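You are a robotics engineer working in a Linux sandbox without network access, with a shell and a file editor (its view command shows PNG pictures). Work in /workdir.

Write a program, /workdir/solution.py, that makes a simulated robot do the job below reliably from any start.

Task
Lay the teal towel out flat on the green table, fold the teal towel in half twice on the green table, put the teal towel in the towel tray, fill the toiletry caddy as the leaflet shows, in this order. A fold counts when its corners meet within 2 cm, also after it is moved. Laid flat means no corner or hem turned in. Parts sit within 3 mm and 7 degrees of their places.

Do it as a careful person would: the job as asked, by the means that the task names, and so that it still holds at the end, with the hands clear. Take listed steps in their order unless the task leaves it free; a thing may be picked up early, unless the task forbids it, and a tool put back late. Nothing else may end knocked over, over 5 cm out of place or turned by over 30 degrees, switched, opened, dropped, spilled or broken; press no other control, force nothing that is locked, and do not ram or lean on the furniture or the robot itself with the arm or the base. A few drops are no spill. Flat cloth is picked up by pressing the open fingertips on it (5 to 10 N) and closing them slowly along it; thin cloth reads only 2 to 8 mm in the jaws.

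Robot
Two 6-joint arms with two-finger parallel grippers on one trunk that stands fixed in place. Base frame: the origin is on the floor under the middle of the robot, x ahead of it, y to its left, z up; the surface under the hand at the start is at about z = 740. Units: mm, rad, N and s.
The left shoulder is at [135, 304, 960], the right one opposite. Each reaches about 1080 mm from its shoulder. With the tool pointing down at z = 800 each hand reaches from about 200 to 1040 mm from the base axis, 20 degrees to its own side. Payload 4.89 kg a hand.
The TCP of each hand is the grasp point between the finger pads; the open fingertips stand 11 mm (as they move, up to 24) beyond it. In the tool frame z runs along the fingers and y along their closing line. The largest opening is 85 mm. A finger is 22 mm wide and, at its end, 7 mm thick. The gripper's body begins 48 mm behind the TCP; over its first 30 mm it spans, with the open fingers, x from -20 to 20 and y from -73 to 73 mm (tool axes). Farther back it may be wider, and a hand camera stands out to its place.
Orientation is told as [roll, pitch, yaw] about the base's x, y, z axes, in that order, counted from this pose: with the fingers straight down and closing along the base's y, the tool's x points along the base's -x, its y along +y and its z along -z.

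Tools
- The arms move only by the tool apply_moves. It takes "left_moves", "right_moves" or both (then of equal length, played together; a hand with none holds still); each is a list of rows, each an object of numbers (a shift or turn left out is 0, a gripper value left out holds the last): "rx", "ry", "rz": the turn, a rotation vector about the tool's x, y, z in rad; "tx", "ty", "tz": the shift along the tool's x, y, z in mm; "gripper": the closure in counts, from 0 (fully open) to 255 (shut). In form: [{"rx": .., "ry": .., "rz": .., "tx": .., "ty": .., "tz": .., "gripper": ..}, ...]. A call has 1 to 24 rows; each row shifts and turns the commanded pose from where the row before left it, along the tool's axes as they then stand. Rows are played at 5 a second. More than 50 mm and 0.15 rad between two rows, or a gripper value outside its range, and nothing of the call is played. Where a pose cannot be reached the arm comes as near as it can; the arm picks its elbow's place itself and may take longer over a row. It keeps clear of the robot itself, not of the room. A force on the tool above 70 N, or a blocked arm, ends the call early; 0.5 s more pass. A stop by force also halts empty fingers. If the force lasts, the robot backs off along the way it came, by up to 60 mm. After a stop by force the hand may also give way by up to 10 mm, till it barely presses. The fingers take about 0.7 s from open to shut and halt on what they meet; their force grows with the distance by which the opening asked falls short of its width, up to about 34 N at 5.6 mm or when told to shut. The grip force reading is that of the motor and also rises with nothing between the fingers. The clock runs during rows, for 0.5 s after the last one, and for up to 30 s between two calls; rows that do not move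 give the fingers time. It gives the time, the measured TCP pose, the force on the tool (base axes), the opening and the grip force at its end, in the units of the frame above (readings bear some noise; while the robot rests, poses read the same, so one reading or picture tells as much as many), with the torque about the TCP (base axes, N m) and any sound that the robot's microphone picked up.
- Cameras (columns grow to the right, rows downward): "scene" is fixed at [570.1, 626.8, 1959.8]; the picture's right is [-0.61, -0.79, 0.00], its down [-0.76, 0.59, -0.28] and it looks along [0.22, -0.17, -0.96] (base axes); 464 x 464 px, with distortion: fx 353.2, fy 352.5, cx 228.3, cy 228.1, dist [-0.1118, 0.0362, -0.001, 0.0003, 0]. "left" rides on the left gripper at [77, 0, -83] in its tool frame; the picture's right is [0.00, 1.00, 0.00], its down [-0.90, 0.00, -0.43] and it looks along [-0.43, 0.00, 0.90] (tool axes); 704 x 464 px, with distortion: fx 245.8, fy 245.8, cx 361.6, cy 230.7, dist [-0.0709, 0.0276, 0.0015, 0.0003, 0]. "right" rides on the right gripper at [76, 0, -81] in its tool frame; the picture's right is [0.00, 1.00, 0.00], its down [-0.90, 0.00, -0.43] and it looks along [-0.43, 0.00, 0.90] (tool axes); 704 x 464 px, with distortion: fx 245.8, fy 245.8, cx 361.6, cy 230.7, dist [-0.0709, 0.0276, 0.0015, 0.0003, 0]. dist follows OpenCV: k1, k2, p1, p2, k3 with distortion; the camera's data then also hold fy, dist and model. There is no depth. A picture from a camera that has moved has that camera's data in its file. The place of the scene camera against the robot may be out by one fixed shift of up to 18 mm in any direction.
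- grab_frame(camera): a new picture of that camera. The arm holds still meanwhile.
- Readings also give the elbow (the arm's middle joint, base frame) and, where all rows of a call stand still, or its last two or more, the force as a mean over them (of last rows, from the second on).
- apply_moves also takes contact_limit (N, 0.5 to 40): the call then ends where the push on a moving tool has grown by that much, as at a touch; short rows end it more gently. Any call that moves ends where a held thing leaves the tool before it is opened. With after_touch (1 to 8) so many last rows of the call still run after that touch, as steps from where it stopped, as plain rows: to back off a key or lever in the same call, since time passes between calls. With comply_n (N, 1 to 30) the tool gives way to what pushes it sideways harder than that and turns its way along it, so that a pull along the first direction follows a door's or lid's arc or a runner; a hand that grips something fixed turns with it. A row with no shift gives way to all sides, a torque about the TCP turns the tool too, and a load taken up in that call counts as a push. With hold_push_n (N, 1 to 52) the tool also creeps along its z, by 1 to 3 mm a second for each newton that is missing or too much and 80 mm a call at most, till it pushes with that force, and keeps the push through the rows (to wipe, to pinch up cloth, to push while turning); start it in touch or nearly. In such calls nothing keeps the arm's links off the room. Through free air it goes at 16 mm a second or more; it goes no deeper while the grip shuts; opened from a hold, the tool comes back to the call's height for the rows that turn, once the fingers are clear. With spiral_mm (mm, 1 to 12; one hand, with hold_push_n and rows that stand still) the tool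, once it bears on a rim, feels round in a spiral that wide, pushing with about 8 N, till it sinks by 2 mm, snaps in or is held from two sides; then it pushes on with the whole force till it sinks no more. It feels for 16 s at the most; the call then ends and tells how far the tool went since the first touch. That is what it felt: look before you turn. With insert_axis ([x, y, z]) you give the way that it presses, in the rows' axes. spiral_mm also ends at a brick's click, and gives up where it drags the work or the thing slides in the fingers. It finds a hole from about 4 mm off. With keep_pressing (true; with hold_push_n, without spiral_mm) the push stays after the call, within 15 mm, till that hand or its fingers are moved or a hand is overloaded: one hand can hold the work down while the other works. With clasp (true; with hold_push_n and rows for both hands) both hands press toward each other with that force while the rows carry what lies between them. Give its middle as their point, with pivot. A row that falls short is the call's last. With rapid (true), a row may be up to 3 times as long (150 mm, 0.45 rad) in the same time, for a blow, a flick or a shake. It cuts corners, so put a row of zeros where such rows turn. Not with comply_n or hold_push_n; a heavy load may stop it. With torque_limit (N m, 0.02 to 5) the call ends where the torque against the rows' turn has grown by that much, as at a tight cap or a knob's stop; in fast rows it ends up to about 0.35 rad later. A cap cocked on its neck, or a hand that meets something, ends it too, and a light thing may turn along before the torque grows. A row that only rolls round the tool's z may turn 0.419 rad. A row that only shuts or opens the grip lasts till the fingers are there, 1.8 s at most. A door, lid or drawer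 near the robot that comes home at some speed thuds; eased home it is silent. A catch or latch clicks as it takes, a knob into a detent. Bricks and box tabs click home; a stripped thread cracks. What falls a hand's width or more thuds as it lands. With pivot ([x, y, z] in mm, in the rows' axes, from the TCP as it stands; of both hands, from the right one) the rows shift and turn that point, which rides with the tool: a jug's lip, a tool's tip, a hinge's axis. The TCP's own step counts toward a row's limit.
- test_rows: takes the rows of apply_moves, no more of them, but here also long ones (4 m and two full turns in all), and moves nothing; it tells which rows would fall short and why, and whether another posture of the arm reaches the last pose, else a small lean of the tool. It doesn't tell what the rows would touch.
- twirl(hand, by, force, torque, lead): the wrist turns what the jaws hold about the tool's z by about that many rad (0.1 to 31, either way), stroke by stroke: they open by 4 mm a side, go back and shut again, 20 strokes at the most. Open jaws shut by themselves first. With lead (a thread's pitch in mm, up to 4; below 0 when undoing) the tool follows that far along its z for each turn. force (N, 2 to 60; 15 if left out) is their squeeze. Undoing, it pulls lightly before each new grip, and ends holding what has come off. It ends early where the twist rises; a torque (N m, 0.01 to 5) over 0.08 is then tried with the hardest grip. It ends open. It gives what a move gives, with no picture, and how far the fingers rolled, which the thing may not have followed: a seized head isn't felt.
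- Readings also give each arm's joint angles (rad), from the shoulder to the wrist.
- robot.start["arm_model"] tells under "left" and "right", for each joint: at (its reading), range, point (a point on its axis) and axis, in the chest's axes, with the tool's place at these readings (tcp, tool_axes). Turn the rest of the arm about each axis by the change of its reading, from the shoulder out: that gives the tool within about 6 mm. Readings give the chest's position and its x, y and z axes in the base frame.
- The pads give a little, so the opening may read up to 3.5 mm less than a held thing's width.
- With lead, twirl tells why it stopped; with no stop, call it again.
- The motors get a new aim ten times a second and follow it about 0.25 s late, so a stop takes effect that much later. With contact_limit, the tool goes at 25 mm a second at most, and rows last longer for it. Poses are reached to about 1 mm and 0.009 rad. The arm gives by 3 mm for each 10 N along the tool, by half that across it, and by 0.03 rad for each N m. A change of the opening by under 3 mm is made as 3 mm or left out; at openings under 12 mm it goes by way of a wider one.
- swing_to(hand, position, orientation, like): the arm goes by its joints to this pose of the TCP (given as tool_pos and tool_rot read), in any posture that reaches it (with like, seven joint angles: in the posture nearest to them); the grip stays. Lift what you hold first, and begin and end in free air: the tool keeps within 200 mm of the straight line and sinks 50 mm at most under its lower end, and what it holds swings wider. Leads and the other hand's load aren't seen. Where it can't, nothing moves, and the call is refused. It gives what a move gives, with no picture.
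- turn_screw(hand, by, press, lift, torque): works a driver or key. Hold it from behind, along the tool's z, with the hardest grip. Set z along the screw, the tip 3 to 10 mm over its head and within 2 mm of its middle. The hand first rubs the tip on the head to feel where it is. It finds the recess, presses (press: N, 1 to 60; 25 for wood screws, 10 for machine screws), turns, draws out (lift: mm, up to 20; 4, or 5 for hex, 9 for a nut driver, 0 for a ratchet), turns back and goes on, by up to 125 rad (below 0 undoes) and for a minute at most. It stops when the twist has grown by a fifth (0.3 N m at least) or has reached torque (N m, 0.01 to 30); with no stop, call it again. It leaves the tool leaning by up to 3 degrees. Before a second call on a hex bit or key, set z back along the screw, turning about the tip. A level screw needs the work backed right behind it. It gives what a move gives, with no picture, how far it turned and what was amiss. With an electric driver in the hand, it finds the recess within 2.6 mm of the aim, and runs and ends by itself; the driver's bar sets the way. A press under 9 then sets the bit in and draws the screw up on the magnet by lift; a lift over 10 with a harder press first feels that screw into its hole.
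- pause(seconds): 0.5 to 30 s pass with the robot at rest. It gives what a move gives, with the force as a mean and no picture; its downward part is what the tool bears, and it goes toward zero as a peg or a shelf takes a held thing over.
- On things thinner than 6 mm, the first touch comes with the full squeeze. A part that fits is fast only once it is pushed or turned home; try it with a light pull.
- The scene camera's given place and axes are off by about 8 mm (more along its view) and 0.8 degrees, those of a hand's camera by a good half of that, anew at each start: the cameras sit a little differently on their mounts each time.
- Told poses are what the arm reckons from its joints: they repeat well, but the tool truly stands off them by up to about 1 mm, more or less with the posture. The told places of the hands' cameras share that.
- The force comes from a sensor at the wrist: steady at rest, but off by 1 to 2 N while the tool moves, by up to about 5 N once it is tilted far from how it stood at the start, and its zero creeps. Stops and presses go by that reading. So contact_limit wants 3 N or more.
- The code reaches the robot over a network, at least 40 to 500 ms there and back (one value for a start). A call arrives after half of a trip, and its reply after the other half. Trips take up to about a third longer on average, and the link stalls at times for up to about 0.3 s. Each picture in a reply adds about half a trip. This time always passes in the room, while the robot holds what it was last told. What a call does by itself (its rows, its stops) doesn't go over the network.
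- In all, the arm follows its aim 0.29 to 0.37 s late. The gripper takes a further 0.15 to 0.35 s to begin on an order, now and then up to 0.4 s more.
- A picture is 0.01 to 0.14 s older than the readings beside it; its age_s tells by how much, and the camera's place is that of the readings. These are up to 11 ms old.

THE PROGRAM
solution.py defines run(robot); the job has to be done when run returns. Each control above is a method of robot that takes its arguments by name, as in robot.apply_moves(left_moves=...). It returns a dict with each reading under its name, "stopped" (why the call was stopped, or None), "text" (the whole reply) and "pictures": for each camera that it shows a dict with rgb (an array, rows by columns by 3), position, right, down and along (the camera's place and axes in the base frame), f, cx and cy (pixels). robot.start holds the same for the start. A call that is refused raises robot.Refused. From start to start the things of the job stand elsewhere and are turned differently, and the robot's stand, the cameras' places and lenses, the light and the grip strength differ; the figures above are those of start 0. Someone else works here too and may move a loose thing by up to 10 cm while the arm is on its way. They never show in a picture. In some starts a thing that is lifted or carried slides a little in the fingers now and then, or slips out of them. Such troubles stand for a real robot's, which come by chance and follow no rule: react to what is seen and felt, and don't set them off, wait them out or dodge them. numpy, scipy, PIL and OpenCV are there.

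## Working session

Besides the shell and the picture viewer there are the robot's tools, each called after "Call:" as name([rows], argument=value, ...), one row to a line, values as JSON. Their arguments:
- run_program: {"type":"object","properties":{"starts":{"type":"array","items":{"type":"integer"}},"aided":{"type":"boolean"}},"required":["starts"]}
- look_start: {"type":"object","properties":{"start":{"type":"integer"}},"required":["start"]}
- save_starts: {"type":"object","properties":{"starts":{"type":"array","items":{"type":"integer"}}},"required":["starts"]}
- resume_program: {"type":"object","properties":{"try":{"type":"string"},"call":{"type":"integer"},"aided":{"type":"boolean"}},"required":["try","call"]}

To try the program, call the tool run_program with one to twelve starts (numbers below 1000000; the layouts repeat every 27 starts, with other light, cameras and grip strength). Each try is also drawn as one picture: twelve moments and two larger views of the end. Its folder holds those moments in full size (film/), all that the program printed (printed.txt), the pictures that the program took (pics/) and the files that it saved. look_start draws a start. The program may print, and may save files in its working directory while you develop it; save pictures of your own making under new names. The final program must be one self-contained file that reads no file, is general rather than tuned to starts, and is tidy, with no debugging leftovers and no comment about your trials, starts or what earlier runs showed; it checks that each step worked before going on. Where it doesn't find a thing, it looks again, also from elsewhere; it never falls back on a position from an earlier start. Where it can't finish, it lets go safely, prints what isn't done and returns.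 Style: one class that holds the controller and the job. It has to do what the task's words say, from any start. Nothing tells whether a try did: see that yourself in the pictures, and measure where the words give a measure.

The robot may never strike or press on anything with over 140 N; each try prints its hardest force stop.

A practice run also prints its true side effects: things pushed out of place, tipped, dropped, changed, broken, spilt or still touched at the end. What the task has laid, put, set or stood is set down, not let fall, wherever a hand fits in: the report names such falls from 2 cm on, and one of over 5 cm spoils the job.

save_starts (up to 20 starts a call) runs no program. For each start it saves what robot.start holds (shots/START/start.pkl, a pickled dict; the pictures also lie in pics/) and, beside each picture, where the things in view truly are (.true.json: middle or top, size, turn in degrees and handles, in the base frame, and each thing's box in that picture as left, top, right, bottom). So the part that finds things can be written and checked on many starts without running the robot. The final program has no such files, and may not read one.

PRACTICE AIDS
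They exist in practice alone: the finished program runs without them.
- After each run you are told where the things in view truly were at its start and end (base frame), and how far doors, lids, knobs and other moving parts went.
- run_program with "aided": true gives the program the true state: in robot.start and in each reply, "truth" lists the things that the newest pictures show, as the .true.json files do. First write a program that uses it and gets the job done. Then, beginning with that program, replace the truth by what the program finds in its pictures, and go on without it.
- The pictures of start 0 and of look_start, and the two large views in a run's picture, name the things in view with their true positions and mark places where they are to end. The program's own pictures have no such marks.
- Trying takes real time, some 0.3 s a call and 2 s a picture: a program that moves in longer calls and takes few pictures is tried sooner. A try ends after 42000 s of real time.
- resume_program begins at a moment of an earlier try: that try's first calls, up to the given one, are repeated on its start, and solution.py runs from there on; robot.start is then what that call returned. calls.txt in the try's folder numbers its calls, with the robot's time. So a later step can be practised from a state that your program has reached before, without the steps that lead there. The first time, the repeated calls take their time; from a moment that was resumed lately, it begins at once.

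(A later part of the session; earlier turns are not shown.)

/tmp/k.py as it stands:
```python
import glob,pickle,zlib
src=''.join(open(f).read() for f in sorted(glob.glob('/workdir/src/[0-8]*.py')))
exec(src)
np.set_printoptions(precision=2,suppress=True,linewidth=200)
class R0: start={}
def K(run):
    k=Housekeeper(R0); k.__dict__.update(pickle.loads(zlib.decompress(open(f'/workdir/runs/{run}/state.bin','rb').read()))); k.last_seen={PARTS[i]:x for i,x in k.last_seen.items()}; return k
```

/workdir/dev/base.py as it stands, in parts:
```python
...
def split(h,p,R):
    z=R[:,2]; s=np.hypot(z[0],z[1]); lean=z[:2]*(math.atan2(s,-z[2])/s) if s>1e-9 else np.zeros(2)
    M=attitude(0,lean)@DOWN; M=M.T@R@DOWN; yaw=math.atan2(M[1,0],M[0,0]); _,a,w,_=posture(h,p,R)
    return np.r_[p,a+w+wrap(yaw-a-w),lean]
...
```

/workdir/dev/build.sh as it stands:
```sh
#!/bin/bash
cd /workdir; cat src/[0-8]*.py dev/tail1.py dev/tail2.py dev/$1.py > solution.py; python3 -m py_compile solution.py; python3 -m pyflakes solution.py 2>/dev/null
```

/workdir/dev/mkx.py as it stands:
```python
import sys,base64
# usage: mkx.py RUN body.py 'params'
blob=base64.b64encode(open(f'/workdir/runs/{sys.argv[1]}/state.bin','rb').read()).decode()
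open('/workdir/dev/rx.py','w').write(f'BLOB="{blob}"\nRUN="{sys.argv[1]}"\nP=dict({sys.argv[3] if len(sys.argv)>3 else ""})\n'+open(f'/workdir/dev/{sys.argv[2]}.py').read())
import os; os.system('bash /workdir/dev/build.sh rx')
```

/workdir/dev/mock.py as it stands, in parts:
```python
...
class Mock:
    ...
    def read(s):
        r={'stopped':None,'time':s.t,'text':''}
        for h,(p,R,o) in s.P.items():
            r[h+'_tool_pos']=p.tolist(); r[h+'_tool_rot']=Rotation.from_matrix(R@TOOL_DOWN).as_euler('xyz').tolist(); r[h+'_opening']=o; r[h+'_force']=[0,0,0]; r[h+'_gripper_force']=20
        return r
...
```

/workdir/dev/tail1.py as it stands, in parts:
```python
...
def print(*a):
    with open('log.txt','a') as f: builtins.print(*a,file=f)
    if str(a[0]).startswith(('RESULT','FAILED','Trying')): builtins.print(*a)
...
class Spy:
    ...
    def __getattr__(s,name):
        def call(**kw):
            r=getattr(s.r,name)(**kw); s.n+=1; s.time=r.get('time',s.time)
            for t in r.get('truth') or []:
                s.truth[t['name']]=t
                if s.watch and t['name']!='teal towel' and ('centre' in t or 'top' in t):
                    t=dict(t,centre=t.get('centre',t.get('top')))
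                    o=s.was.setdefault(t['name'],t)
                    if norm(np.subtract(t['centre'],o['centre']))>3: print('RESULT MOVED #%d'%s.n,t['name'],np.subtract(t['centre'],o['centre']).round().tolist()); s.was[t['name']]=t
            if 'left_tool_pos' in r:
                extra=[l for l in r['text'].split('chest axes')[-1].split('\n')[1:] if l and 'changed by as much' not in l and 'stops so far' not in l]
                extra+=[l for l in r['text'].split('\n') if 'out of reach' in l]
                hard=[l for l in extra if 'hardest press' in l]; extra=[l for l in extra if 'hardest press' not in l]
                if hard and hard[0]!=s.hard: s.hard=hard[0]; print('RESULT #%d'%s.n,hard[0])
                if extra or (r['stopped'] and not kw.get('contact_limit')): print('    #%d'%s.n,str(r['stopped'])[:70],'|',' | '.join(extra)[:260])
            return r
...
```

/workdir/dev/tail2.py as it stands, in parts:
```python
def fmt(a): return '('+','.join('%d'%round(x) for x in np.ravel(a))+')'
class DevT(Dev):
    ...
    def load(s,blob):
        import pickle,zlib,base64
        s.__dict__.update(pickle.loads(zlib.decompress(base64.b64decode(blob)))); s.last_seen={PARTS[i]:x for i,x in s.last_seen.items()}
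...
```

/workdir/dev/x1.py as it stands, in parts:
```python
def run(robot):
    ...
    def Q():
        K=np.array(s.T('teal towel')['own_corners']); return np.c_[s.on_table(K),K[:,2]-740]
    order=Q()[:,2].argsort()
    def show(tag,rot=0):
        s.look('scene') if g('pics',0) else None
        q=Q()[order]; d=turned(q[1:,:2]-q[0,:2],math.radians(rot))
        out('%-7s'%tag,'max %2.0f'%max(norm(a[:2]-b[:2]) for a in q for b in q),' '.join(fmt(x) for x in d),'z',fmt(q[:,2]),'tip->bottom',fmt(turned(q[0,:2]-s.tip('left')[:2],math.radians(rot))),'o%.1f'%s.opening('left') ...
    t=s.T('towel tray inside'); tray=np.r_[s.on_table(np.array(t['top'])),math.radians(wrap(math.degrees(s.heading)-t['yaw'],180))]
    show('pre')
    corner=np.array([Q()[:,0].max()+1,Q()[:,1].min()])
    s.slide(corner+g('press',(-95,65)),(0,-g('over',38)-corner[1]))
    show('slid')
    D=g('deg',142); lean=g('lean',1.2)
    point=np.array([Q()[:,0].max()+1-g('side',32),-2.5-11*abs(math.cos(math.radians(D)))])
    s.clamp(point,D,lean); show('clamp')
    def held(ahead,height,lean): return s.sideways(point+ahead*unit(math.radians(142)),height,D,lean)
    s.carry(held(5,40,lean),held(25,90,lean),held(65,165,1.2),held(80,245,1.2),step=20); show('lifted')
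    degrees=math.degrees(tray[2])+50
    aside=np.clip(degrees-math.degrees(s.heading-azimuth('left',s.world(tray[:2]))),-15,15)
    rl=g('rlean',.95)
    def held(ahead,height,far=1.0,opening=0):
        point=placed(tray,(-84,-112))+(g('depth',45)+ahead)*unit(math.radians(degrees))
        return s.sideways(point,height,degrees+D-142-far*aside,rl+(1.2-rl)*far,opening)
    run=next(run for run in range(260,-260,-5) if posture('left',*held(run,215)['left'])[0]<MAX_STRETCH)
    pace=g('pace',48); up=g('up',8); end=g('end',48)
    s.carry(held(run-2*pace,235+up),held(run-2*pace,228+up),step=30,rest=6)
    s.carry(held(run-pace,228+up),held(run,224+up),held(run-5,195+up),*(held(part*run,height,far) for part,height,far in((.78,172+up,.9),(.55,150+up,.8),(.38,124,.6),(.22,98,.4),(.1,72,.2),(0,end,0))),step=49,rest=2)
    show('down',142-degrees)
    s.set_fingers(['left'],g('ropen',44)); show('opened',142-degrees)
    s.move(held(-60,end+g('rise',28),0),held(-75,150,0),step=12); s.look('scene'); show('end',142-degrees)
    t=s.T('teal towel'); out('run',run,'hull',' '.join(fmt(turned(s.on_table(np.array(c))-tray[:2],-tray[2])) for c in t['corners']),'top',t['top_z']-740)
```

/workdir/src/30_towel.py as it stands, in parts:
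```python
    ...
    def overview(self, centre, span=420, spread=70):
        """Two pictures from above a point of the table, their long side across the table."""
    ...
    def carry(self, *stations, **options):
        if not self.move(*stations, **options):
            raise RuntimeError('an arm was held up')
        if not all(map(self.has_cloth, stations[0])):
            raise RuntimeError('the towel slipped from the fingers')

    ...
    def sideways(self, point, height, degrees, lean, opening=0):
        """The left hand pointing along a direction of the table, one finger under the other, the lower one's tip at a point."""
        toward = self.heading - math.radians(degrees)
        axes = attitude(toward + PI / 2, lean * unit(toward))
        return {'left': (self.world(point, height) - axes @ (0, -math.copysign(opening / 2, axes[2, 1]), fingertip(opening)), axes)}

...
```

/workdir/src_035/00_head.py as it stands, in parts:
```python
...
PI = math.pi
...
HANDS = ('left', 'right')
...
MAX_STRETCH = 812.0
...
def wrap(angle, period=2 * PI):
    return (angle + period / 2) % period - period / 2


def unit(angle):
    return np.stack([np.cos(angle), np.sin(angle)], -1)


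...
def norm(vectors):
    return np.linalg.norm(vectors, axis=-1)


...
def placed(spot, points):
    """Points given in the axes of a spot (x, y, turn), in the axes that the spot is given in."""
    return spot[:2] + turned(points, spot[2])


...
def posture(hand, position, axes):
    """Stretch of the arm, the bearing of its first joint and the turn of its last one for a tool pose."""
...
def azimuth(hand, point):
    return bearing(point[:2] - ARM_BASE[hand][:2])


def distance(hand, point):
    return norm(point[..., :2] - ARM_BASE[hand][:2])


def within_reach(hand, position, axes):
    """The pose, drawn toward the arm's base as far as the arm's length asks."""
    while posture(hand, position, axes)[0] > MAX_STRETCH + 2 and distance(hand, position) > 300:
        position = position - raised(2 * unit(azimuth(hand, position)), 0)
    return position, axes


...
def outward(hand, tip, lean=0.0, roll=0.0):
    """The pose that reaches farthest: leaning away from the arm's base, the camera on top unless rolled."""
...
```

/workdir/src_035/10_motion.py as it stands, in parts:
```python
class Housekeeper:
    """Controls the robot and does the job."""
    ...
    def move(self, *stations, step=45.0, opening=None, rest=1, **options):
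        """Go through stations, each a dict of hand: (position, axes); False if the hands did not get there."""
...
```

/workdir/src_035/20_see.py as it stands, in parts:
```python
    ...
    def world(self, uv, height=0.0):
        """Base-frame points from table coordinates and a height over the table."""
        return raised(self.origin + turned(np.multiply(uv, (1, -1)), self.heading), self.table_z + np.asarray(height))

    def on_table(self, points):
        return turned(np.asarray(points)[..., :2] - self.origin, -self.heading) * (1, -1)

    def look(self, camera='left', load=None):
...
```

View /workdir/runs/037_start20/film.png

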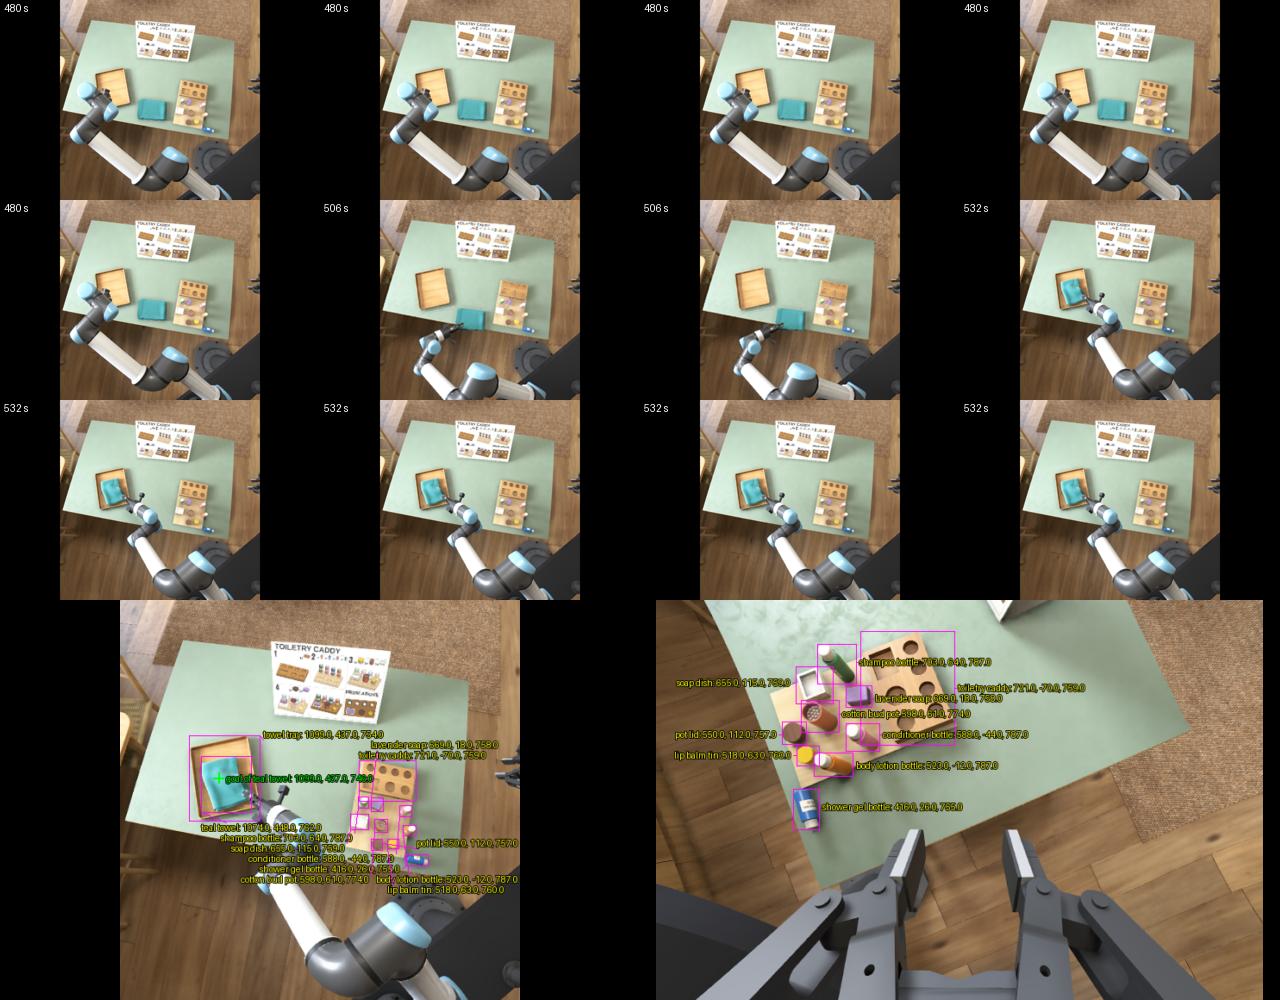

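```bash
cd /workdir; python3 - <<'E'
s=open('dev/x1.py').read()
s=s.replace("s.look('scene') if g('pics',0) else None","[s.look(h) for h in HANDS] if tag in g('pics','') else None")
s=s.replace("    show('pre')\n","    show('pre')\n    if g('pics'): s.move({'right':outward('right',s.world((-170,400),200),1.25)},rest=0)\n")
a=s.index("    s.carry(held(run-pace,228+up)"); b=s.index("    show('down'")
s=s[:a]+"""    show('hang',142-degrees)
    way=[held(run-pace,228+up),held(run,224+up),held(run-5,195+up),*(held(part*run,height,far) for part,height,far in((.78,172+up,.9),(.55,150+up,.8),(.38,124,.6),(.22,98,.4),(.1,72,.2),(0,end,0)))]
    s.carry(*way[:5],step=49,rest=0); show('half',142-degrees); s.carry(*way[5:],step=49,rest=2)
"""+s[b:]
s+="    if g('pics'): s.overview(tray[:2],220,30)\n"
open('dev/x1.py','w').write(s)
E
python3 dev/mkx.py 035_start20 x1 "pics='lifted hang half down'"; cat > dev/sheet.py <<'E'
import sys,glob,cv2,numpy as np
d=sorted(glob.glob('/workdir/runs/*'))[-1] if sys.argv[1]=='last' else '/workdir/runs/'+sys.argv[1]
fs=[f for f in sorted(glob.glob(d+'/pics/*.png')) if 'scene' not in f and '/000_' not in f][int(sys.argv[2]) if len(sys.argv)>2 else 0:]
ims=[]
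for f in fs:
    im=cv2.imread(f); t=np.log((im[...,0]+6.)/(im[...,2]+6.)); m=(t>.35)&(np.abs(np.log((im[...,0]+6.)/(im[...,1]+6.)))<.12)
    n,l,st,c=cv2.connectedComponentsWithStats(cv2.morphologyEx(m.astype(np.uint8),cv2.MORPH_OPEN,np.ones((3,3))))
    if n<2: continue
    x,y,w,h,_=st[1+st[1:,4].argmax()]; r=min(max(w,h)*.62+15,260); cx,cy=x+w/2,y+h/2
    o=cv2.warpAffine(im,np.float32([[150/r,0,150-cx*150/r],[0,150/r,150-cy*150/r]]),(300,300),flags=cv2.INTER_CUBIC)
    cv2.putText(o,f.split('/')[-1][:-4],(3,14),0,.5,(0,0,255),1); ims.append(o)
W=min(len(ims),5)
while len(ims)%W: ims.append(ims[0]*0)
cv2.imwrite('/tmp/a.png',np.vstack([np.hstack(ims[i:i+W]) for i in range(0,len(ims),W)]))
E
```

```text
(no output)
```

Call:
resume_program(try="035_start20", call=188, aided=true)

```text
start 20: the program ran to its end; ended at 545 s after 34 calls; force stops 0; side effects: none; picture: runs/038_start20/film.png
truly, at the start (base frame, mm): teal towel middle [887.0, 243.0, 764.0], its own corners [[1000.0, 244.0, 743.0], [863.0, 190.0, 742.0], [845.0, 120.0, 750.0], [903.0, 384.0, 761.0]], 26% lying open; green table top [1029.0, 103.0, 740.0], turned -135.0 degrees; towel tray inside top [1095.0, 436.0, 746.0], turned -113.0 degrees; toiletry caddy middle [721.0, -70.0, 759.0], turned -137.0 degrees; shampoo bottle middle [703.0, 64.0, 787.0], turned -137.0 degrees; conditioner bottle middle [588.0, -44.0, 787.0], turned -137.0 degrees; shower gel bottle middle [416.0, 26.0, 755.0], turned 132.0 degrees; body lotion bottle middle [523.0, -12.0, 787.0], turned -132.0 degrees; soap dish middle [655.0, 115.0, 759.0], turned -137.0 degrees; lavender soap middle [669.0, 18.0, 758.0], turned -62.0 degrees; cotton bud pot middle [598.0, 61.0, 774.0],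 turned -137.0 degrees; pot lid middle [550.0, 112.0, 757.0], turned -137.0 degrees; lip balm tin middle [518.0, 63.0, 760.0], turned -165.0 degrees; toiletries board middle [647.0, 9.0, 744.0], turned -137.0 degrees
truly, at the end (base frame, mm): teal towel middle [1071.0, 445.0, 762.0], its own corners [[966.0, 404.0, 772.0], [959.0, 397.0, 764.0], [961.0, 391.0, 756.0], [971.0, 396.0, 749.0]], 24% lying open; green table top [1029.0, 103.0, 740.0], turned -135.0 degrees; towel tray inside top [1099.0, 437.0, 746.0], turned -113.0 degrees; toiletry caddy middle [721.0, -70.0, 759.0], turned -137.0 degrees; shampoo bottle middle [703.0, 64.0, 787.0], turned -137.0 degrees; conditioner bottle middle [588.0, -44.0, 787.0], turned -137.0 degrees; shower gel bottle middle [416.0, 26.0, 755.0], turned 132.0 degrees; body lotion bottle middle [523.0, -12.0, 787.0], turned -132.0 degrees; soap dish middle [655.0, 115.0, 759.0], turned -137.0 degrees; lavender soap middle [669.0, 18.0, 758.0], turned -62.0 degrees; cotton bud pot middle [598.0, 61.0, 774.0], turned -137.0 degrees; pot lid middle [550.0, 112.0, 757.0], turned -137.0 degrees; lip balm tin middle [518.0, 63.0, 760.0], turned -165.0 degrees; towel tray middle [1099.0, 437.0, 754.0], turned -113.0 degrees; toiletries board middle [647.0, 9.0, 744.0], turned -137.0 degrees; caddy leaflet middle [1148.0, -93.0, 873.0], turned -131.0 degrees
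pre     max 13 (2,-12) (4,-12) (-1,-4) z (4,10,18,26) tip->bottom (-160,-22) o84.7
slid    max 15 (3,-13) (6,-14) (2,-6) z (-4,-3,6,19) tip->bottom (89,-49) o70.0
clamp   max 15 (1,-14) (6,-14) (4,-6) z (13,18,23,24) tip->bottom (25,-13) o9.9
lifted  max 16 (1,-15) (5,-15) (3,-7) z (250,255,260,260) tip->bottom (26,-12) o9.5
hang    max 14 (6,-13) (8,-9) (7,-3) z (242,247,250,253) tip->bottom (27,-7) o9.5
half    max 13 (5,-13) (7,-9) (6,-2) z (166,171,175,176) tip->bottom (26,-8) o9.5
down    max 13 (0,-13) (3,-9) (2,-2) z (62,69,72,73) tip->bottom (23,-12) o9.5
opened  max 16 (1,-10) (5,-5) (0,5) z (48,59,67,71) tip->bottom (29,-16) o44.5
end     max 14 (8,-8) (12,-3) (8,6) z (9,16,24,32) tip->bottom (-34,14) o44.5
run 165 hull (-64,66) (75,71) (37,-135) (-96,-109) top 50.0
```

```bash
cd /workdir; python3 dev/sheet.py last
```

```text
(no output)
```

View /tmp/a.png

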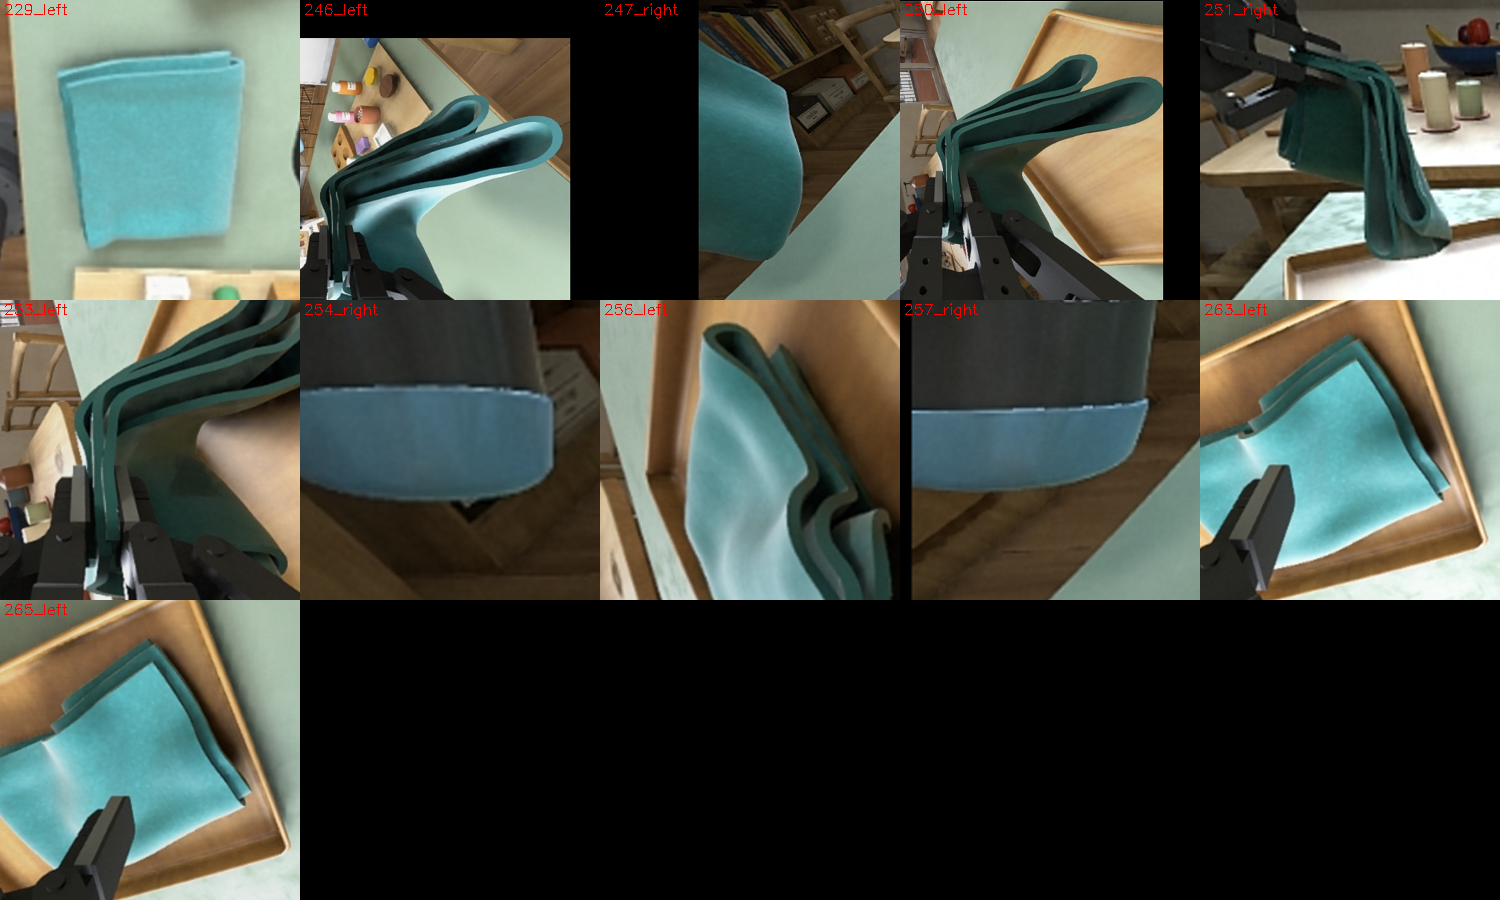

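```bash
cd /workdir; python3 - <<'E'
s=open('dev/x1.py').read()
s=s.replace("degrees=math.degrees(tray[2])+50","degrees=math.degrees(tray[2])+D-90-g('skew',0)")
s=s.replace("point=placed(tray,(-84,-112))+(g('depth',45)+ahead)*unit","point=placed(tray,g('spot',(-52,-88)))+ahead*unit")
s=s.replace("degrees+D-142-far","degrees-far").replace("142-degrees","D-degrees").replace("math.radians(142)","math.radians(D-10)")
s=s.replace("[s.look(h) for h in HANDS]","s.look()").replace("    if g('pics'): s.move({'right':outward('right',s.world((-170,400),200),1.25)},rest=0)\n","")
s=s.replace("range(260,-260,-5)","range(g('run',205),-260,-5)")
open('dev/x1.py','w').write(s)
E
python3 dev/mkx.py 035_start20 x1 "pics='hang half down',deg=160,up=0"
```

```text
(no output)
```

Call:
resume_program(try="035_start20", call=188, aided=true)

```text
start 20: the program ran to its end; ended at 541 s after 29 calls; force stops 0; side effects: none; picture: runs/039_start20/film.png
truly, at the start (base frame, mm): teal towel middle [887.0, 243.0, 764.0], its own corners [[1000.0, 244.0, 743.0], [863.0, 190.0, 742.0], [845.0, 120.0, 750.0], [903.0, 384.0, 761.0]], 26% lying open; green table top [1029.0, 103.0, 740.0], turned -135.0 degrees; towel tray inside top [1095.0, 436.0, 746.0], turned -113.0 degrees; toiletry caddy middle [721.0, -70.0, 759.0], turned -137.0 degrees; shampoo bottle middle [703.0, 64.0, 787.0], turned -137.0 degrees; conditioner bottle middle [588.0, -44.0, 787.0], turned -137.0 degrees; shower gel bottle middle [416.0, 26.0, 755.0], turned 132.0 degrees; body lotion bottle middle [523.0, -12.0, 787.0], turned -132.0 degrees; soap dish middle [655.0, 115.0, 759.0], turned -137.0 degrees; lavender soap middle [669.0, 18.0, 758.0], turned -62.0 degrees; cotton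 bud pot middle [598.0, 61.0, 774.0], turned -137.0 degrees; pot lid middle [550.0, 112.0, 757.0], turned -137.0 degrees; lip balm tin middle [518.0, 63.0, 760.0], turned -165.0 degrees; toiletries board middle [647.0, 9.0, 744.0], turned -137.0 degrees
truly, at the end (base frame, mm): teal towel middle [1071.0, 440.0, 763.0], its own corners [[955.0, 430.0, 771.0], [946.0, 429.0, 758.0], [950.0, 425.0, 749.0], [957.0, 443.0, 752.0]], 24% lying open; green table top [1029.0, 103.0, 740.0], turned -135.0 degrees; towel tray inside top [1099.0, 437.0, 746.0], turned -113.0 degrees; toiletry caddy middle [721.0, -70.0, 759.0], turned -137.0 degrees; shampoo bottle middle [703.0, 64.0, 787.0], turned -137.0 degrees; conditioner bottle middle [588.0, -44.0, 787.0], turned -137.0 degrees; shower gel bottle middle [416.0, 26.0, 755.0], turned 132.0 degrees; body lotion bottle middle [523.0, -12.0, 787.0], turned -132.0 degrees; soap dish middle [655.0, 115.0, 759.0], turned -137.0 degrees; lavender soap middle [669.0, 18.0, 758.0], turned -62.0 degrees; cotton bud pot middle [598.0, 61.0, 774.0], turned -137.0 degrees; pot lid middle [550.0, 112.0, 757.0], turned -137.0 degrees; lip balm tin middle [518.0, 63.0, 760.0], turned -165.0 degrees; towel tray middle [1099.0, 437.0, 754.0], turned -113.0 degrees
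pre     max 13 (2,-12) (4,-12) (-1,-4) z (4,10,18,26) tip->bottom (-160,-22) o84.7
slid    max 15 (3,-13) (6,-14) (2,-6) z (-4,-3,6,19) tip->bottom (89,-49) o70.0
clamp   max 15 (2,-13) (6,-13) (4,-6) z (13,16,21,23) tip->bottom (26,-11) o9.9
lifted  max 15 (1,-14) (6,-14) (4,-6) z (250,253,258,260) tip->bottom (25,-11) o9.5
hang    max 13 (1,-13) (5,-10) (4,-3) z (235,239,242,244) tip->bottom (24,-14) o9.5
half    max 13 (1,-13) (5,-10) (4,-3) z (157,162,166,168) tip->bottom (24,-13) o9.5
down    max 13 (0,-13) (4,-9) (2,-2) z (62,67,71,72) tip->bottom (23,-11) o9.5
opened  max 13 (0,-13) (1,-9) (-3,-3) z (48,57,66,69) tip->bottom (31,-12) o44.5
end     max 19 (-1,-19) (5,-17) (-3,-13) z (12,9,18,31) tip->bottom (-26,28) o44.5
run 165 hull (-80,70) (61,78) (34,-121) (-67,-138) top 56.0
```

```bash
cd /workdir; python3 dev/sheet.py last 2
```

```text
(no output)
```

View /tmp/a.png

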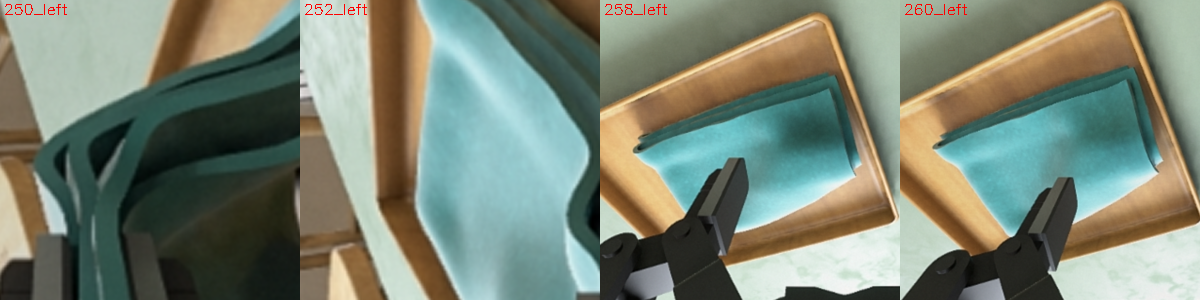

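```bash
cd /workdir; cat >> /tmp/k.py <<'E'
import json
def things(n):
    out={}
    for f in glob.glob(f'/workdir/shots/{n}/pics/*.true.json'):
        d=json.load(open(f))
        for t in (d if isinstance(d,list) else d.get('things',d)): out[t['name']]=t
    return out
def KS(n):
    T=things(n); k=Housekeeper(R0); t=T['green table']; k.heading=wrap(math.radians(t['yaw']),PI); k.origin=np.array(t['top'][:2])-unit(k.heading-PI/2)*420
    t=T['towel tray inside']; k.tray=np.r_[k.on_table(np.array(t['top'])),wrap(k.heading-math.radians(t['yaw']),PI)]; return k
E
python3 - <<'E'
exec(open('/tmp/k.py').read())
print(K('035_start20').origin,KS(20).origin)
for n in range(27):
    k=KS(n); tr=k.tray; az=math.degrees(k.heading-azimuth('left',k.world(tr[:2]))); out=[]
    for lean,nom in ((1.2,52),(1.5,52),(1.5,30),(1.7,52)):
        deg=math.degrees(tr[2])+nom
        y=next((y for y in range(200,-200,-5) if posture('left',*k.sideways(placed(tr,(10,y)),205,deg,lean)['left'])[0]<MAX_STRETCH),None); out.append(y)
    print(n,tr[:2].round(),round(math.degrees(tr[2])),'dist',round(distance('left',k.world(tr[:2]))),'az',round(az),out)
E
```

```text
[721.86 393.14] [732.02 399.98]
0 [370. 233.] 5 dist 1067 az 29 [15, -105, 30, None]
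1 [269. 221.] -24 dist 983 az 42 [115, 95, 40, 65]
2 [303. 180.] 6 dist 1016 az 41 [125, 95, 100, 35]
3 [312. 240.] 24 dist 1062 az 43 [0, None, 40, None]
4 [334. 268.] -26 dist 1054 az 32 [50, 30, -10, -5]
5 [288. 226.] 30 dist 1035 az 44 [95, None, 135, None]
6 [298. 232.] 9 dist 1047 az 44 [75, 35, 55, -35]
7 [367. 199.] 0 dist 1048 az 28 [70, 10, 65, -130]
8 [358. 212.] 5 dist 1046 az 29 [70, -20, 75, None]
9 [308. 211.] 2 dist 1015 az 36 [130, 95, 105, 35]
10 [296. 192.] 10 dist 1018 az 42 [125, 90, 105, 20]
11 [342. 231.] -22 dist 1042 az 30 [70, 50, 20, 15]
12 [312. 265.] 28 dist 1045 az 42 [45, None, 100, None]
13 [341. 218.] -5 dist 1034 az 29 [95, 60, 75, -5]
14 [353. 259.] 7 dist 1066 az 31 [15, -105, 30, None]
15 [303. 239.] 27 dist 1055 az 44 [10, None, 60, None]
16 [325. 211.] -20 dist 1053 az 42 [50, 30, -20, -5]
17 [297. 238.] 10 dist 1050 az 44 [70, 30, 50, -45]
18 [284. 275.] 19 dist 1015 az 34 [165, 5, 185, None]
19 [324. 232.] 6 dist 1027 az 31 [120, 55, 115, -120]
20 [282. 231.] -22 dist 1035 az 44 [60, 40, -15, 10]
21 [279. 243.] 29 dist 1006 az 43 [200, 65, 200, None]
22 [317. 247.] -17 dist 1029 az 31 [90, 70, 45, 30]
23 [307. 274.] 12 dist 1035 az 33 [100, 0, 110, None]
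24 [287. 221.] 12 dist 1031 az 43 [105, 60, 85, -15]
25 [366. 207.] 21 dist 1049 az 38 [45, None, 85, None]
26 [353. 240.] 8 dist 1056 az 30 [40, -100, 60, None]
```

```bash
cd /workdir; python3 - <<'E'
s=open('dev/x1.py').read()
a=s.index("    degrees=math.degrees(tray[2])"); b=s.index("    t=s.T('teal towel'); out(")
s=s[:a]+"""    degrees=math.degrees(tray[2])+D-90; rot=D-degrees
    spot=np.r_[placed(tray,g('spot',(-54,-84))),tray[2]]
    def held(x,y,height,lean=1.2): return s.sideways(placed(spot,(x,y)),height,degrees,lean)
    def back(by,height,lean,opening): return s.sideways(spot[:2]-by*unit(math.radians(degrees)),height,degrees,lean,opening)
    s.carry(held(-10,90,235),held(-10,90,228),step=30,rest=6)
    way=[held(*w) for w in g('way',[(26,132,228),(62,175,224),(62,170,195),(75,120,145),(80,70,105),(62,35,78),(32,12,58,1.1),(0,0,44,1.05)])]
    out('short',[round(norm(within_reach('left',*w['left'])[0]-w['left'][0])) for w in way])
    s.carry(*way,step=57,rest=2); show('down',rot)
    for w in g('rel',[(0,40,1.05,40),(8,26,.85,45),(18,16,.6,50),(40,18,.4,60),(52,26,.3,60),(58,90,.3,60)]):
        s.move(back(*w),opening=w[3],step=12); out('   F',fmt(s.reading['left_force']),end=' '); show('rel',rot)
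    s.look('scene'); show('end',rot); run=0
"""+s[b:]
open('dev/x1.py','w').write(s)
E
python3 dev/mkx.py 035_start20 x1 "pics='down',deg=148"
```

```text
(no output)
```

Call:
resume_program(try="035_start20", call=188, aided=true)

```text
start 20: the program crashed; ended at 524 s after 17 calls; force stops 0; side effects: gs towel is still touched; picture: runs/040_start20/film.png
truly, at the start (base frame, mm): teal towel middle [887.0, 243.0, 764.0], its own corners [[1000.0, 244.0, 743.0], [863.0, 190.0, 742.0], [845.0, 120.0, 750.0], [903.0, 384.0, 761.0]], 26% lying open; green table top [1029.0, 103.0, 740.0], turned -135.0 degrees; towel tray inside top [1095.0, 436.0, 746.0], turned -113.0 degrees; toiletry caddy middle [721.0, -70.0, 759.0], turned -137.0 degrees; shampoo bottle middle [703.0, 64.0, 787.0], turned -137.0 degrees; conditioner bottle middle [588.0, -44.0, 787.0], turned -137.0 degrees; shower gel bottle middle [416.0, 26.0, 755.0], turned 132.0 degrees; body lotion bottle middle [523.0, -12.0, 787.0], turned -132.0 degrees; soap dish middle [655.0, 115.0, 759.0], turned -137.0 degrees; lavender soap middle [669.0, 18.0, 758.0], turned -62.0 degrees; cotton bud pot middle [598.0, 61.0, 774.0], turned -137.0 degrees; pot lid middle [550.0, 112.0, 757.0], turned -137.0 degrees; lip balm tin middle [518.0, 63.0, 760.0], turned -165.0 degrees; toiletries board middle [647.0, 9.0, 744.0], turned -137.0 degrees
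truly, at the end (base frame, mm): teal towel middle [1092.0, 384.0, 887.0], its own corners [[1045.0, 373.0, 985.0], [1043.0, 367.0, 983.0], [1045.0, 362.0, 980.0], [1052.0, 374.0, 975.0]], 12% lying open; green table top [1029.0, 103.0, 740.0], turned -135.0 degrees; towel tray inside top [1099.0, 437.0, 746.0], turned -113.0 degrees; toiletry caddy middle [721.0, -70.0, 759.0], turned -137.0 degrees; shampoo bottle middle [703.0, 64.0, 787.0], turned -137.0 degrees; conditioner bottle middle [588.0, -44.0, 787.0], turned -137.0 degrees; shower gel bottle middle [416.0, 26.0, 755.0], turned 132.0 degrees; body lotion bottle middle [523.0, -12.0, 787.0], turned -132.0 degrees; soap dish middle [655.0, 115.0, 759.0], turned -137.0 degrees; lavender soap middle [669.0, 18.0, 758.0], turned -62.0 degrees; cotton bud pot middle [598.0, 61.0, 774.0], turned -137.0 degrees; pot lid middle [550.0, 112.0, 757.0], turned -137.0 degrees; lip balm tin middle [518.0, 63.0, 760.0], turned -165.0 degrees; towel tray middle [1099.0, 437.0, 754.0], turned -113.0 degrees
pre     max 13 (2,-12) (4,-12) (-1,-4) z (4,10,18,26) tip->bottom (-160,-22) o84.7
slid    max 16 (2,-13) (5,-15) (1,-7) z (-4,-3,6,20) tip->bottom (91,-49) o70.0
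clamp   max 16 (1,-15) (5,-15) (3,-7) z (13,17,22,23) tip->bottom (25,-11) o9.9
lifted  max 15 (1,-14) (6,-14) (4,-6) z (250,254,259,260) tip->bottom (26,-11) o9.5
short [0, 22, 18, 0, 0, 0, 0, 0]
Traceback (most recent call last):
  File "solution.py", line 1653, in run
    s.carry(*way,step=57,rest=2); show('down',rot)
    ~~~~~~~^^^^^^^^^^^^^^^^^^^^^
  File "solution.py", line 1553, in carry
    try: super().carry(*st,**k)
         ~~~~~~~~~~~~~^^^^^^^^^
  File "solution.py", line 708, in carry
    if not self.move(*stations, **options):
           ~~~~~~~~~^^^^^^^^^^^^^^^^^^^^^^
  File "solution.py", line 381, in move
    return (self.play({hand: rows[hand] + [{}] * rest for hand in rows}, **options)
            ~~~~~~~~~^^^^^^^^^^^^^^^^^^^^^^^^^^^^^^^^^^^^^^^^^^^^^^^^^^^^^^^^^^^^^^
  File "solution.py", line 362, in play
    self.reading = self.robot.apply_moves(**moves, **options)
                   ~~~~~~~~~~~~~~~~~~~~~~^^^^^^^^^^^^^^^^^^^^
  File "solution.py", line 1496, in call
    r=getattr(s.r,name)(**kw); s.n+=1; s.time=r.get('time',s.time)
Refused: row 1 steps farther than a row can; nothing moved
```

```bash
cd /workdir; python3 dev/sheet.py last 1
```

```text
Traceback (most recent call last):
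  File "/workdir/dev/sheet.py", line 13, in <module>
    while len(ims)%W: ims.append(ims[0]*0)
          ~~~~~~~~^~
ZeroDivisionError: integer modulo by zero
```

View /tmp/a.png

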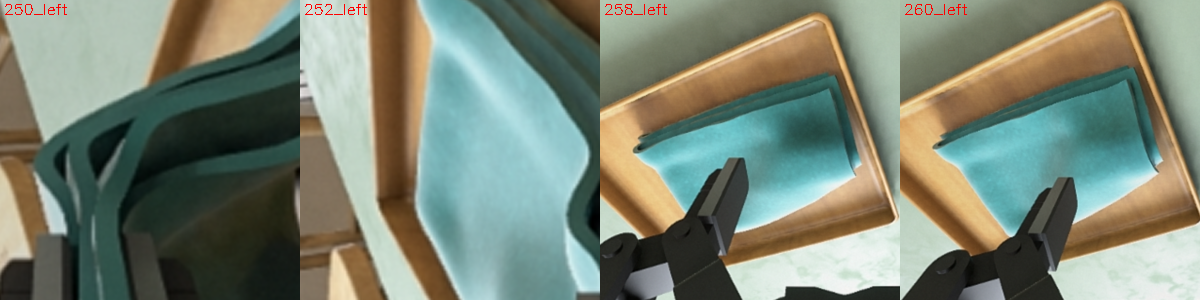

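```bash
cd /workdir; sed -i 's/step=57/step=49/; s/held(-10,90,235),held(-10,90,228)/held(12,70,235),held(12,70,228)/; s/(26,132,228),(62,175,224),(62,170,195),(75,120,145),(80,70,105),(62,35,78)/(33,112,228),(54,155,224),(56,155,195),(66,130,160),(76,100,130),(78,66,103),(62,35,78)/' dev/x1.py; python3 dev/mkx.py 035_start20 x1 "pics='down',deg=148"
```

```text
(no output)
```

Call:
resume_program(try="035_start20", call=188, aided=true)

```text
start 20: the program ran to its end; ended at 542 s after 29 calls; force stops 0; side effects: none; picture: runs/041_start20/film.png
truly, at the start (base frame, mm): teal towel middle [887.0, 243.0, 764.0], its own corners [[1000.0, 244.0, 743.0], [863.0, 190.0, 742.0], [845.0, 120.0, 750.0], [903.0, 384.0, 761.0]], 26% lying open; green table top [1029.0, 103.0, 740.0], turned -135.0 degrees; towel tray inside top [1095.0, 436.0, 746.0], turned -113.0 degrees; toiletry caddy middle [721.0, -70.0, 759.0], turned -137.0 degrees; shampoo bottle middle [703.0, 64.0, 787.0], turned -137.0 degrees; conditioner bottle middle [588.0, -44.0, 787.0], turned -137.0 degrees; shower gel bottle middle [416.0, 26.0, 755.0], turned 132.0 degrees; body lotion bottle middle [523.0, -12.0, 787.0], turned -132.0 degrees; soap dish middle [655.0, 115.0, 759.0], turned -137.0 degrees; lavender soap middle [669.0, 18.0, 758.0], turned -62.0 degrees; cotton bud pot middle [598.0, 61.0, 774.0], turned -137.0 degrees; pot lid middle [550.0, 112.0, 757.0], turned -137.0 degrees; lip balm tin middle [518.0, 63.0, 760.0], turned -165.0 degrees; toiletries board middle [647.0, 9.0, 744.0], turned -137.0 degrees
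truly, at the end (base frame, mm): teal towel middle [1073.0, 447.0, 758.0], its own corners [[961.0, 416.0, 772.0], [953.0, 408.0, 764.0], [955.0, 404.0, 756.0], [958.0, 416.0, 750.0]], 27% lying open; green table top [1029.0, 103.0, 740.0], turned -135.0 degrees; towel tray inside top [1099.0, 437.0, 746.0], turned -113.0 degrees; toiletry caddy middle [721.0, -70.0, 759.0], turned -137.0 degrees; shampoo bottle middle [703.0, 64.0, 787.0], turned -137.0 degrees; conditioner bottle middle [588.0, -44.0, 787.0], turned -137.0 degrees; shower gel bottle middle [416.0, 26.0, 755.0], turned 132.0 degrees; body lotion bottle middle [523.0, -12.0, 787.0], turned -132.0 degrees; soap dish middle [655.0, 115.0, 759.0], turned -137.0 degrees; lavender soap middle [669.0, 18.0, 758.0], turned -62.0 degrees; cotton bud pot middle [598.0, 61.0, 774.0], turned -137.0 degrees; pot lid middle [550.0, 112.0, 757.0], turned -137.0 degrees; lip balm tin middle [518.0, 63.0, 760.0], turned -165.0 degrees; towel tray middle [1099.0, 437.0, 754.0], turned -113.0 degrees
pre     max 13 (2,-12) (4,-12) (-1,-4) z (4,10,18,26) tip->bottom (-160,-22) o84.7
slid    max 15 (2,-13) (4,-14) (1,-7) z (-3,-2,7,20) tip->bottom (90,-48) o70.0
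clamp   max 16 (1,-14) (6,-15) (4,-7) z (13,17,22,23) tip->bottom (26,-11) o9.9
lifted  max 15 (1,-14) (6,-14) (4,-6) z (250,255,260,260) tip->bottom (27,-11) o9.5
short [0, 0, 2, 0, 0, 0, 0, 0, 0]
down    max 13 (2,-13) (5,-9) (5,-2) z (55,61,65,66) tip->bottom (24,-12) o9.5
   F (2,2,-3) rel     max 16 (0,-10) (3,-6) (-1,6) z (57,68,76,79) tip->bottom (31,-13) o40.5
   F (1,2,-1) rel     max 17 (1,-9) (3,-4) (-2,7) z (47,59,68,70) tip->bottom (33,-14) o45.6
   F (1,2,-1) rel     max 14 (-3,-11) (-2,-6) (-6,4) z (38,49,58,59) tip->bottom (33,-15) o50.3
   F (1,1,0) rel     max 14 (-2,-12) (1,-7) (-1,1) z (22,31,39,41) tip->bottom (25,-13) o60.5
   F (1,1,0) rel     max 13 (-2,-12) (1,-9) (-3,1) z (10,16,24,32) tip->bottom (19,-9) o60.5
   F (0,1,-1) rel     max 13 (-2,-12) (1,-9) (-3,1) z (10,16,24,32) tip->bottom (14,-5) o60.5
end     max 13 (-2,-12) (1,-9) (-3,1) z (10,16,24,32) tip->bottom (14,-5) o60.5
run 0 hull (-66,81) (77,72) (68,-126) (-87,-120) top 38.0
```

```bash
cd /workdir; python3 dev/sheet.py last 1
```

```text
(no output)
```

View /tmp/a.png

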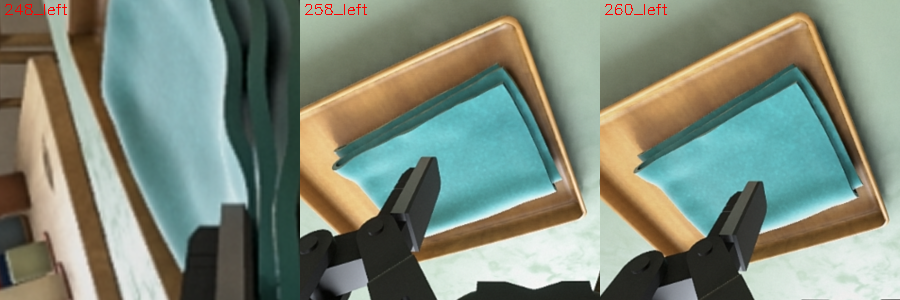

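```bash
cd /workdir; for d in runs/0[23]*; do grep -h "MOVED" $d/log.txt 2>/dev/null | grep -v "tray inside" | sed "s/RESULT MOVED//; s/\.0//g" | tr '\n' ';' | cut -c1-200 | sed "s|^|${d#runs/}|"; done | head -30; python3 - <<'E'
exec(open('/tmp/k.py').read())
o=[]
for n in range(27):
    k=KS(n); tr=k.tray; az=math.degrees(k.heading-azimuth('left',k.world(tr[:2]))); out=[]
    def short(D,lean=1.2):
        w=k.sideways(placed(tr,(0,71)),210,math.degrees(tr[2])+D-90,lean)['left']; return round(posture('left',*w)[0]-812)
    D=np.clip(90+az-math.degrees(tr[2])+8,128,152)
    o.append((n,round(math.degrees(tr[2])),round(D),short(148),short(D),min(short(d) for d in range(100,170,4))))
print(o)
E
```

```text
031_start0 #203 toiletry caddy [14, 11, 0]; #263 toiletry caddy [14, 13, 0];
031_start15 #163 toiletry caddy [12, -28, 5]; #164 toiletry caddy [-11, -15, -3];
031_start7 #146 toiletry caddy [-5, -3, 0]; #306 toiletry caddy [5, 8, 0]; #350 toiletry caddy [-14, -8, 0]; #350 shampoo bottle [-3, -6, 0]; #350 conditioner bottle [-7, -2, 0]; #350 shower gel bottle [-4, -5,
032_start13 #91 conditioner bottle [5, -7, 0]; #210 soap dish [-3, -3, 0]; #234 soap dish [-4, -4, 0];
032_start20 #46 towel tray [4, -1, 0];
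032_start22 #169 soap dish [-3, -4, 0];
035_start13 #91 lavender soap [-2, -31, 0];
035_start20 #46 towel tray [4, 1, 0];
035_start22 #394 shower gel bottle [-4, 15, 0]; #535 body lotion bottle [-6, -7, 0]; #538 toiletry caddy [-8, 15, 0];
[(0, 5, 128, 21, -6, -9), (1, -24, 152, -54, -58, -60), (2, 6, 133, -36, -49, -49), (3, 24, 128, 20, -12, -20), (4, -26, 152, 8, 8, 8), (5, 30, 128, -3, -40, -54), (6, 9, 133, -5, -18, -18), (7, 0, 128, 0, -23, -25), (8, 5, 128, 1, -27, -31), (9, 2, 132, -37, -51, -52), (10, 10, 130, -33, -50, -50), (11, -22, 150, -9, -8, -9), (12, 28, 128, 7, -30, -43), (13, -5, 132, -18, -31, -32), (14, 7, 128, 20, -8, -11), (15, 27, 128, 15, -20, -30), (16, -20, 152, 10, 9, 9), (17, 10, 132, -1, -16, -16), (18, 19, 128, -24, -60, -72), (19, 6, 128, -20, -47, -50), (20, -22, 152, -2, -5, -7), (21, 29, 128, -33, -70, -84), (22, -17, 146, -24, -24, -25), (23, 12, 128, -10, -40, -46), (24, 12, 129, -20, -37, -38), (25, 21, 128, 8, -26, -36), (26, 8, 128, 11, -19, -23)]
```

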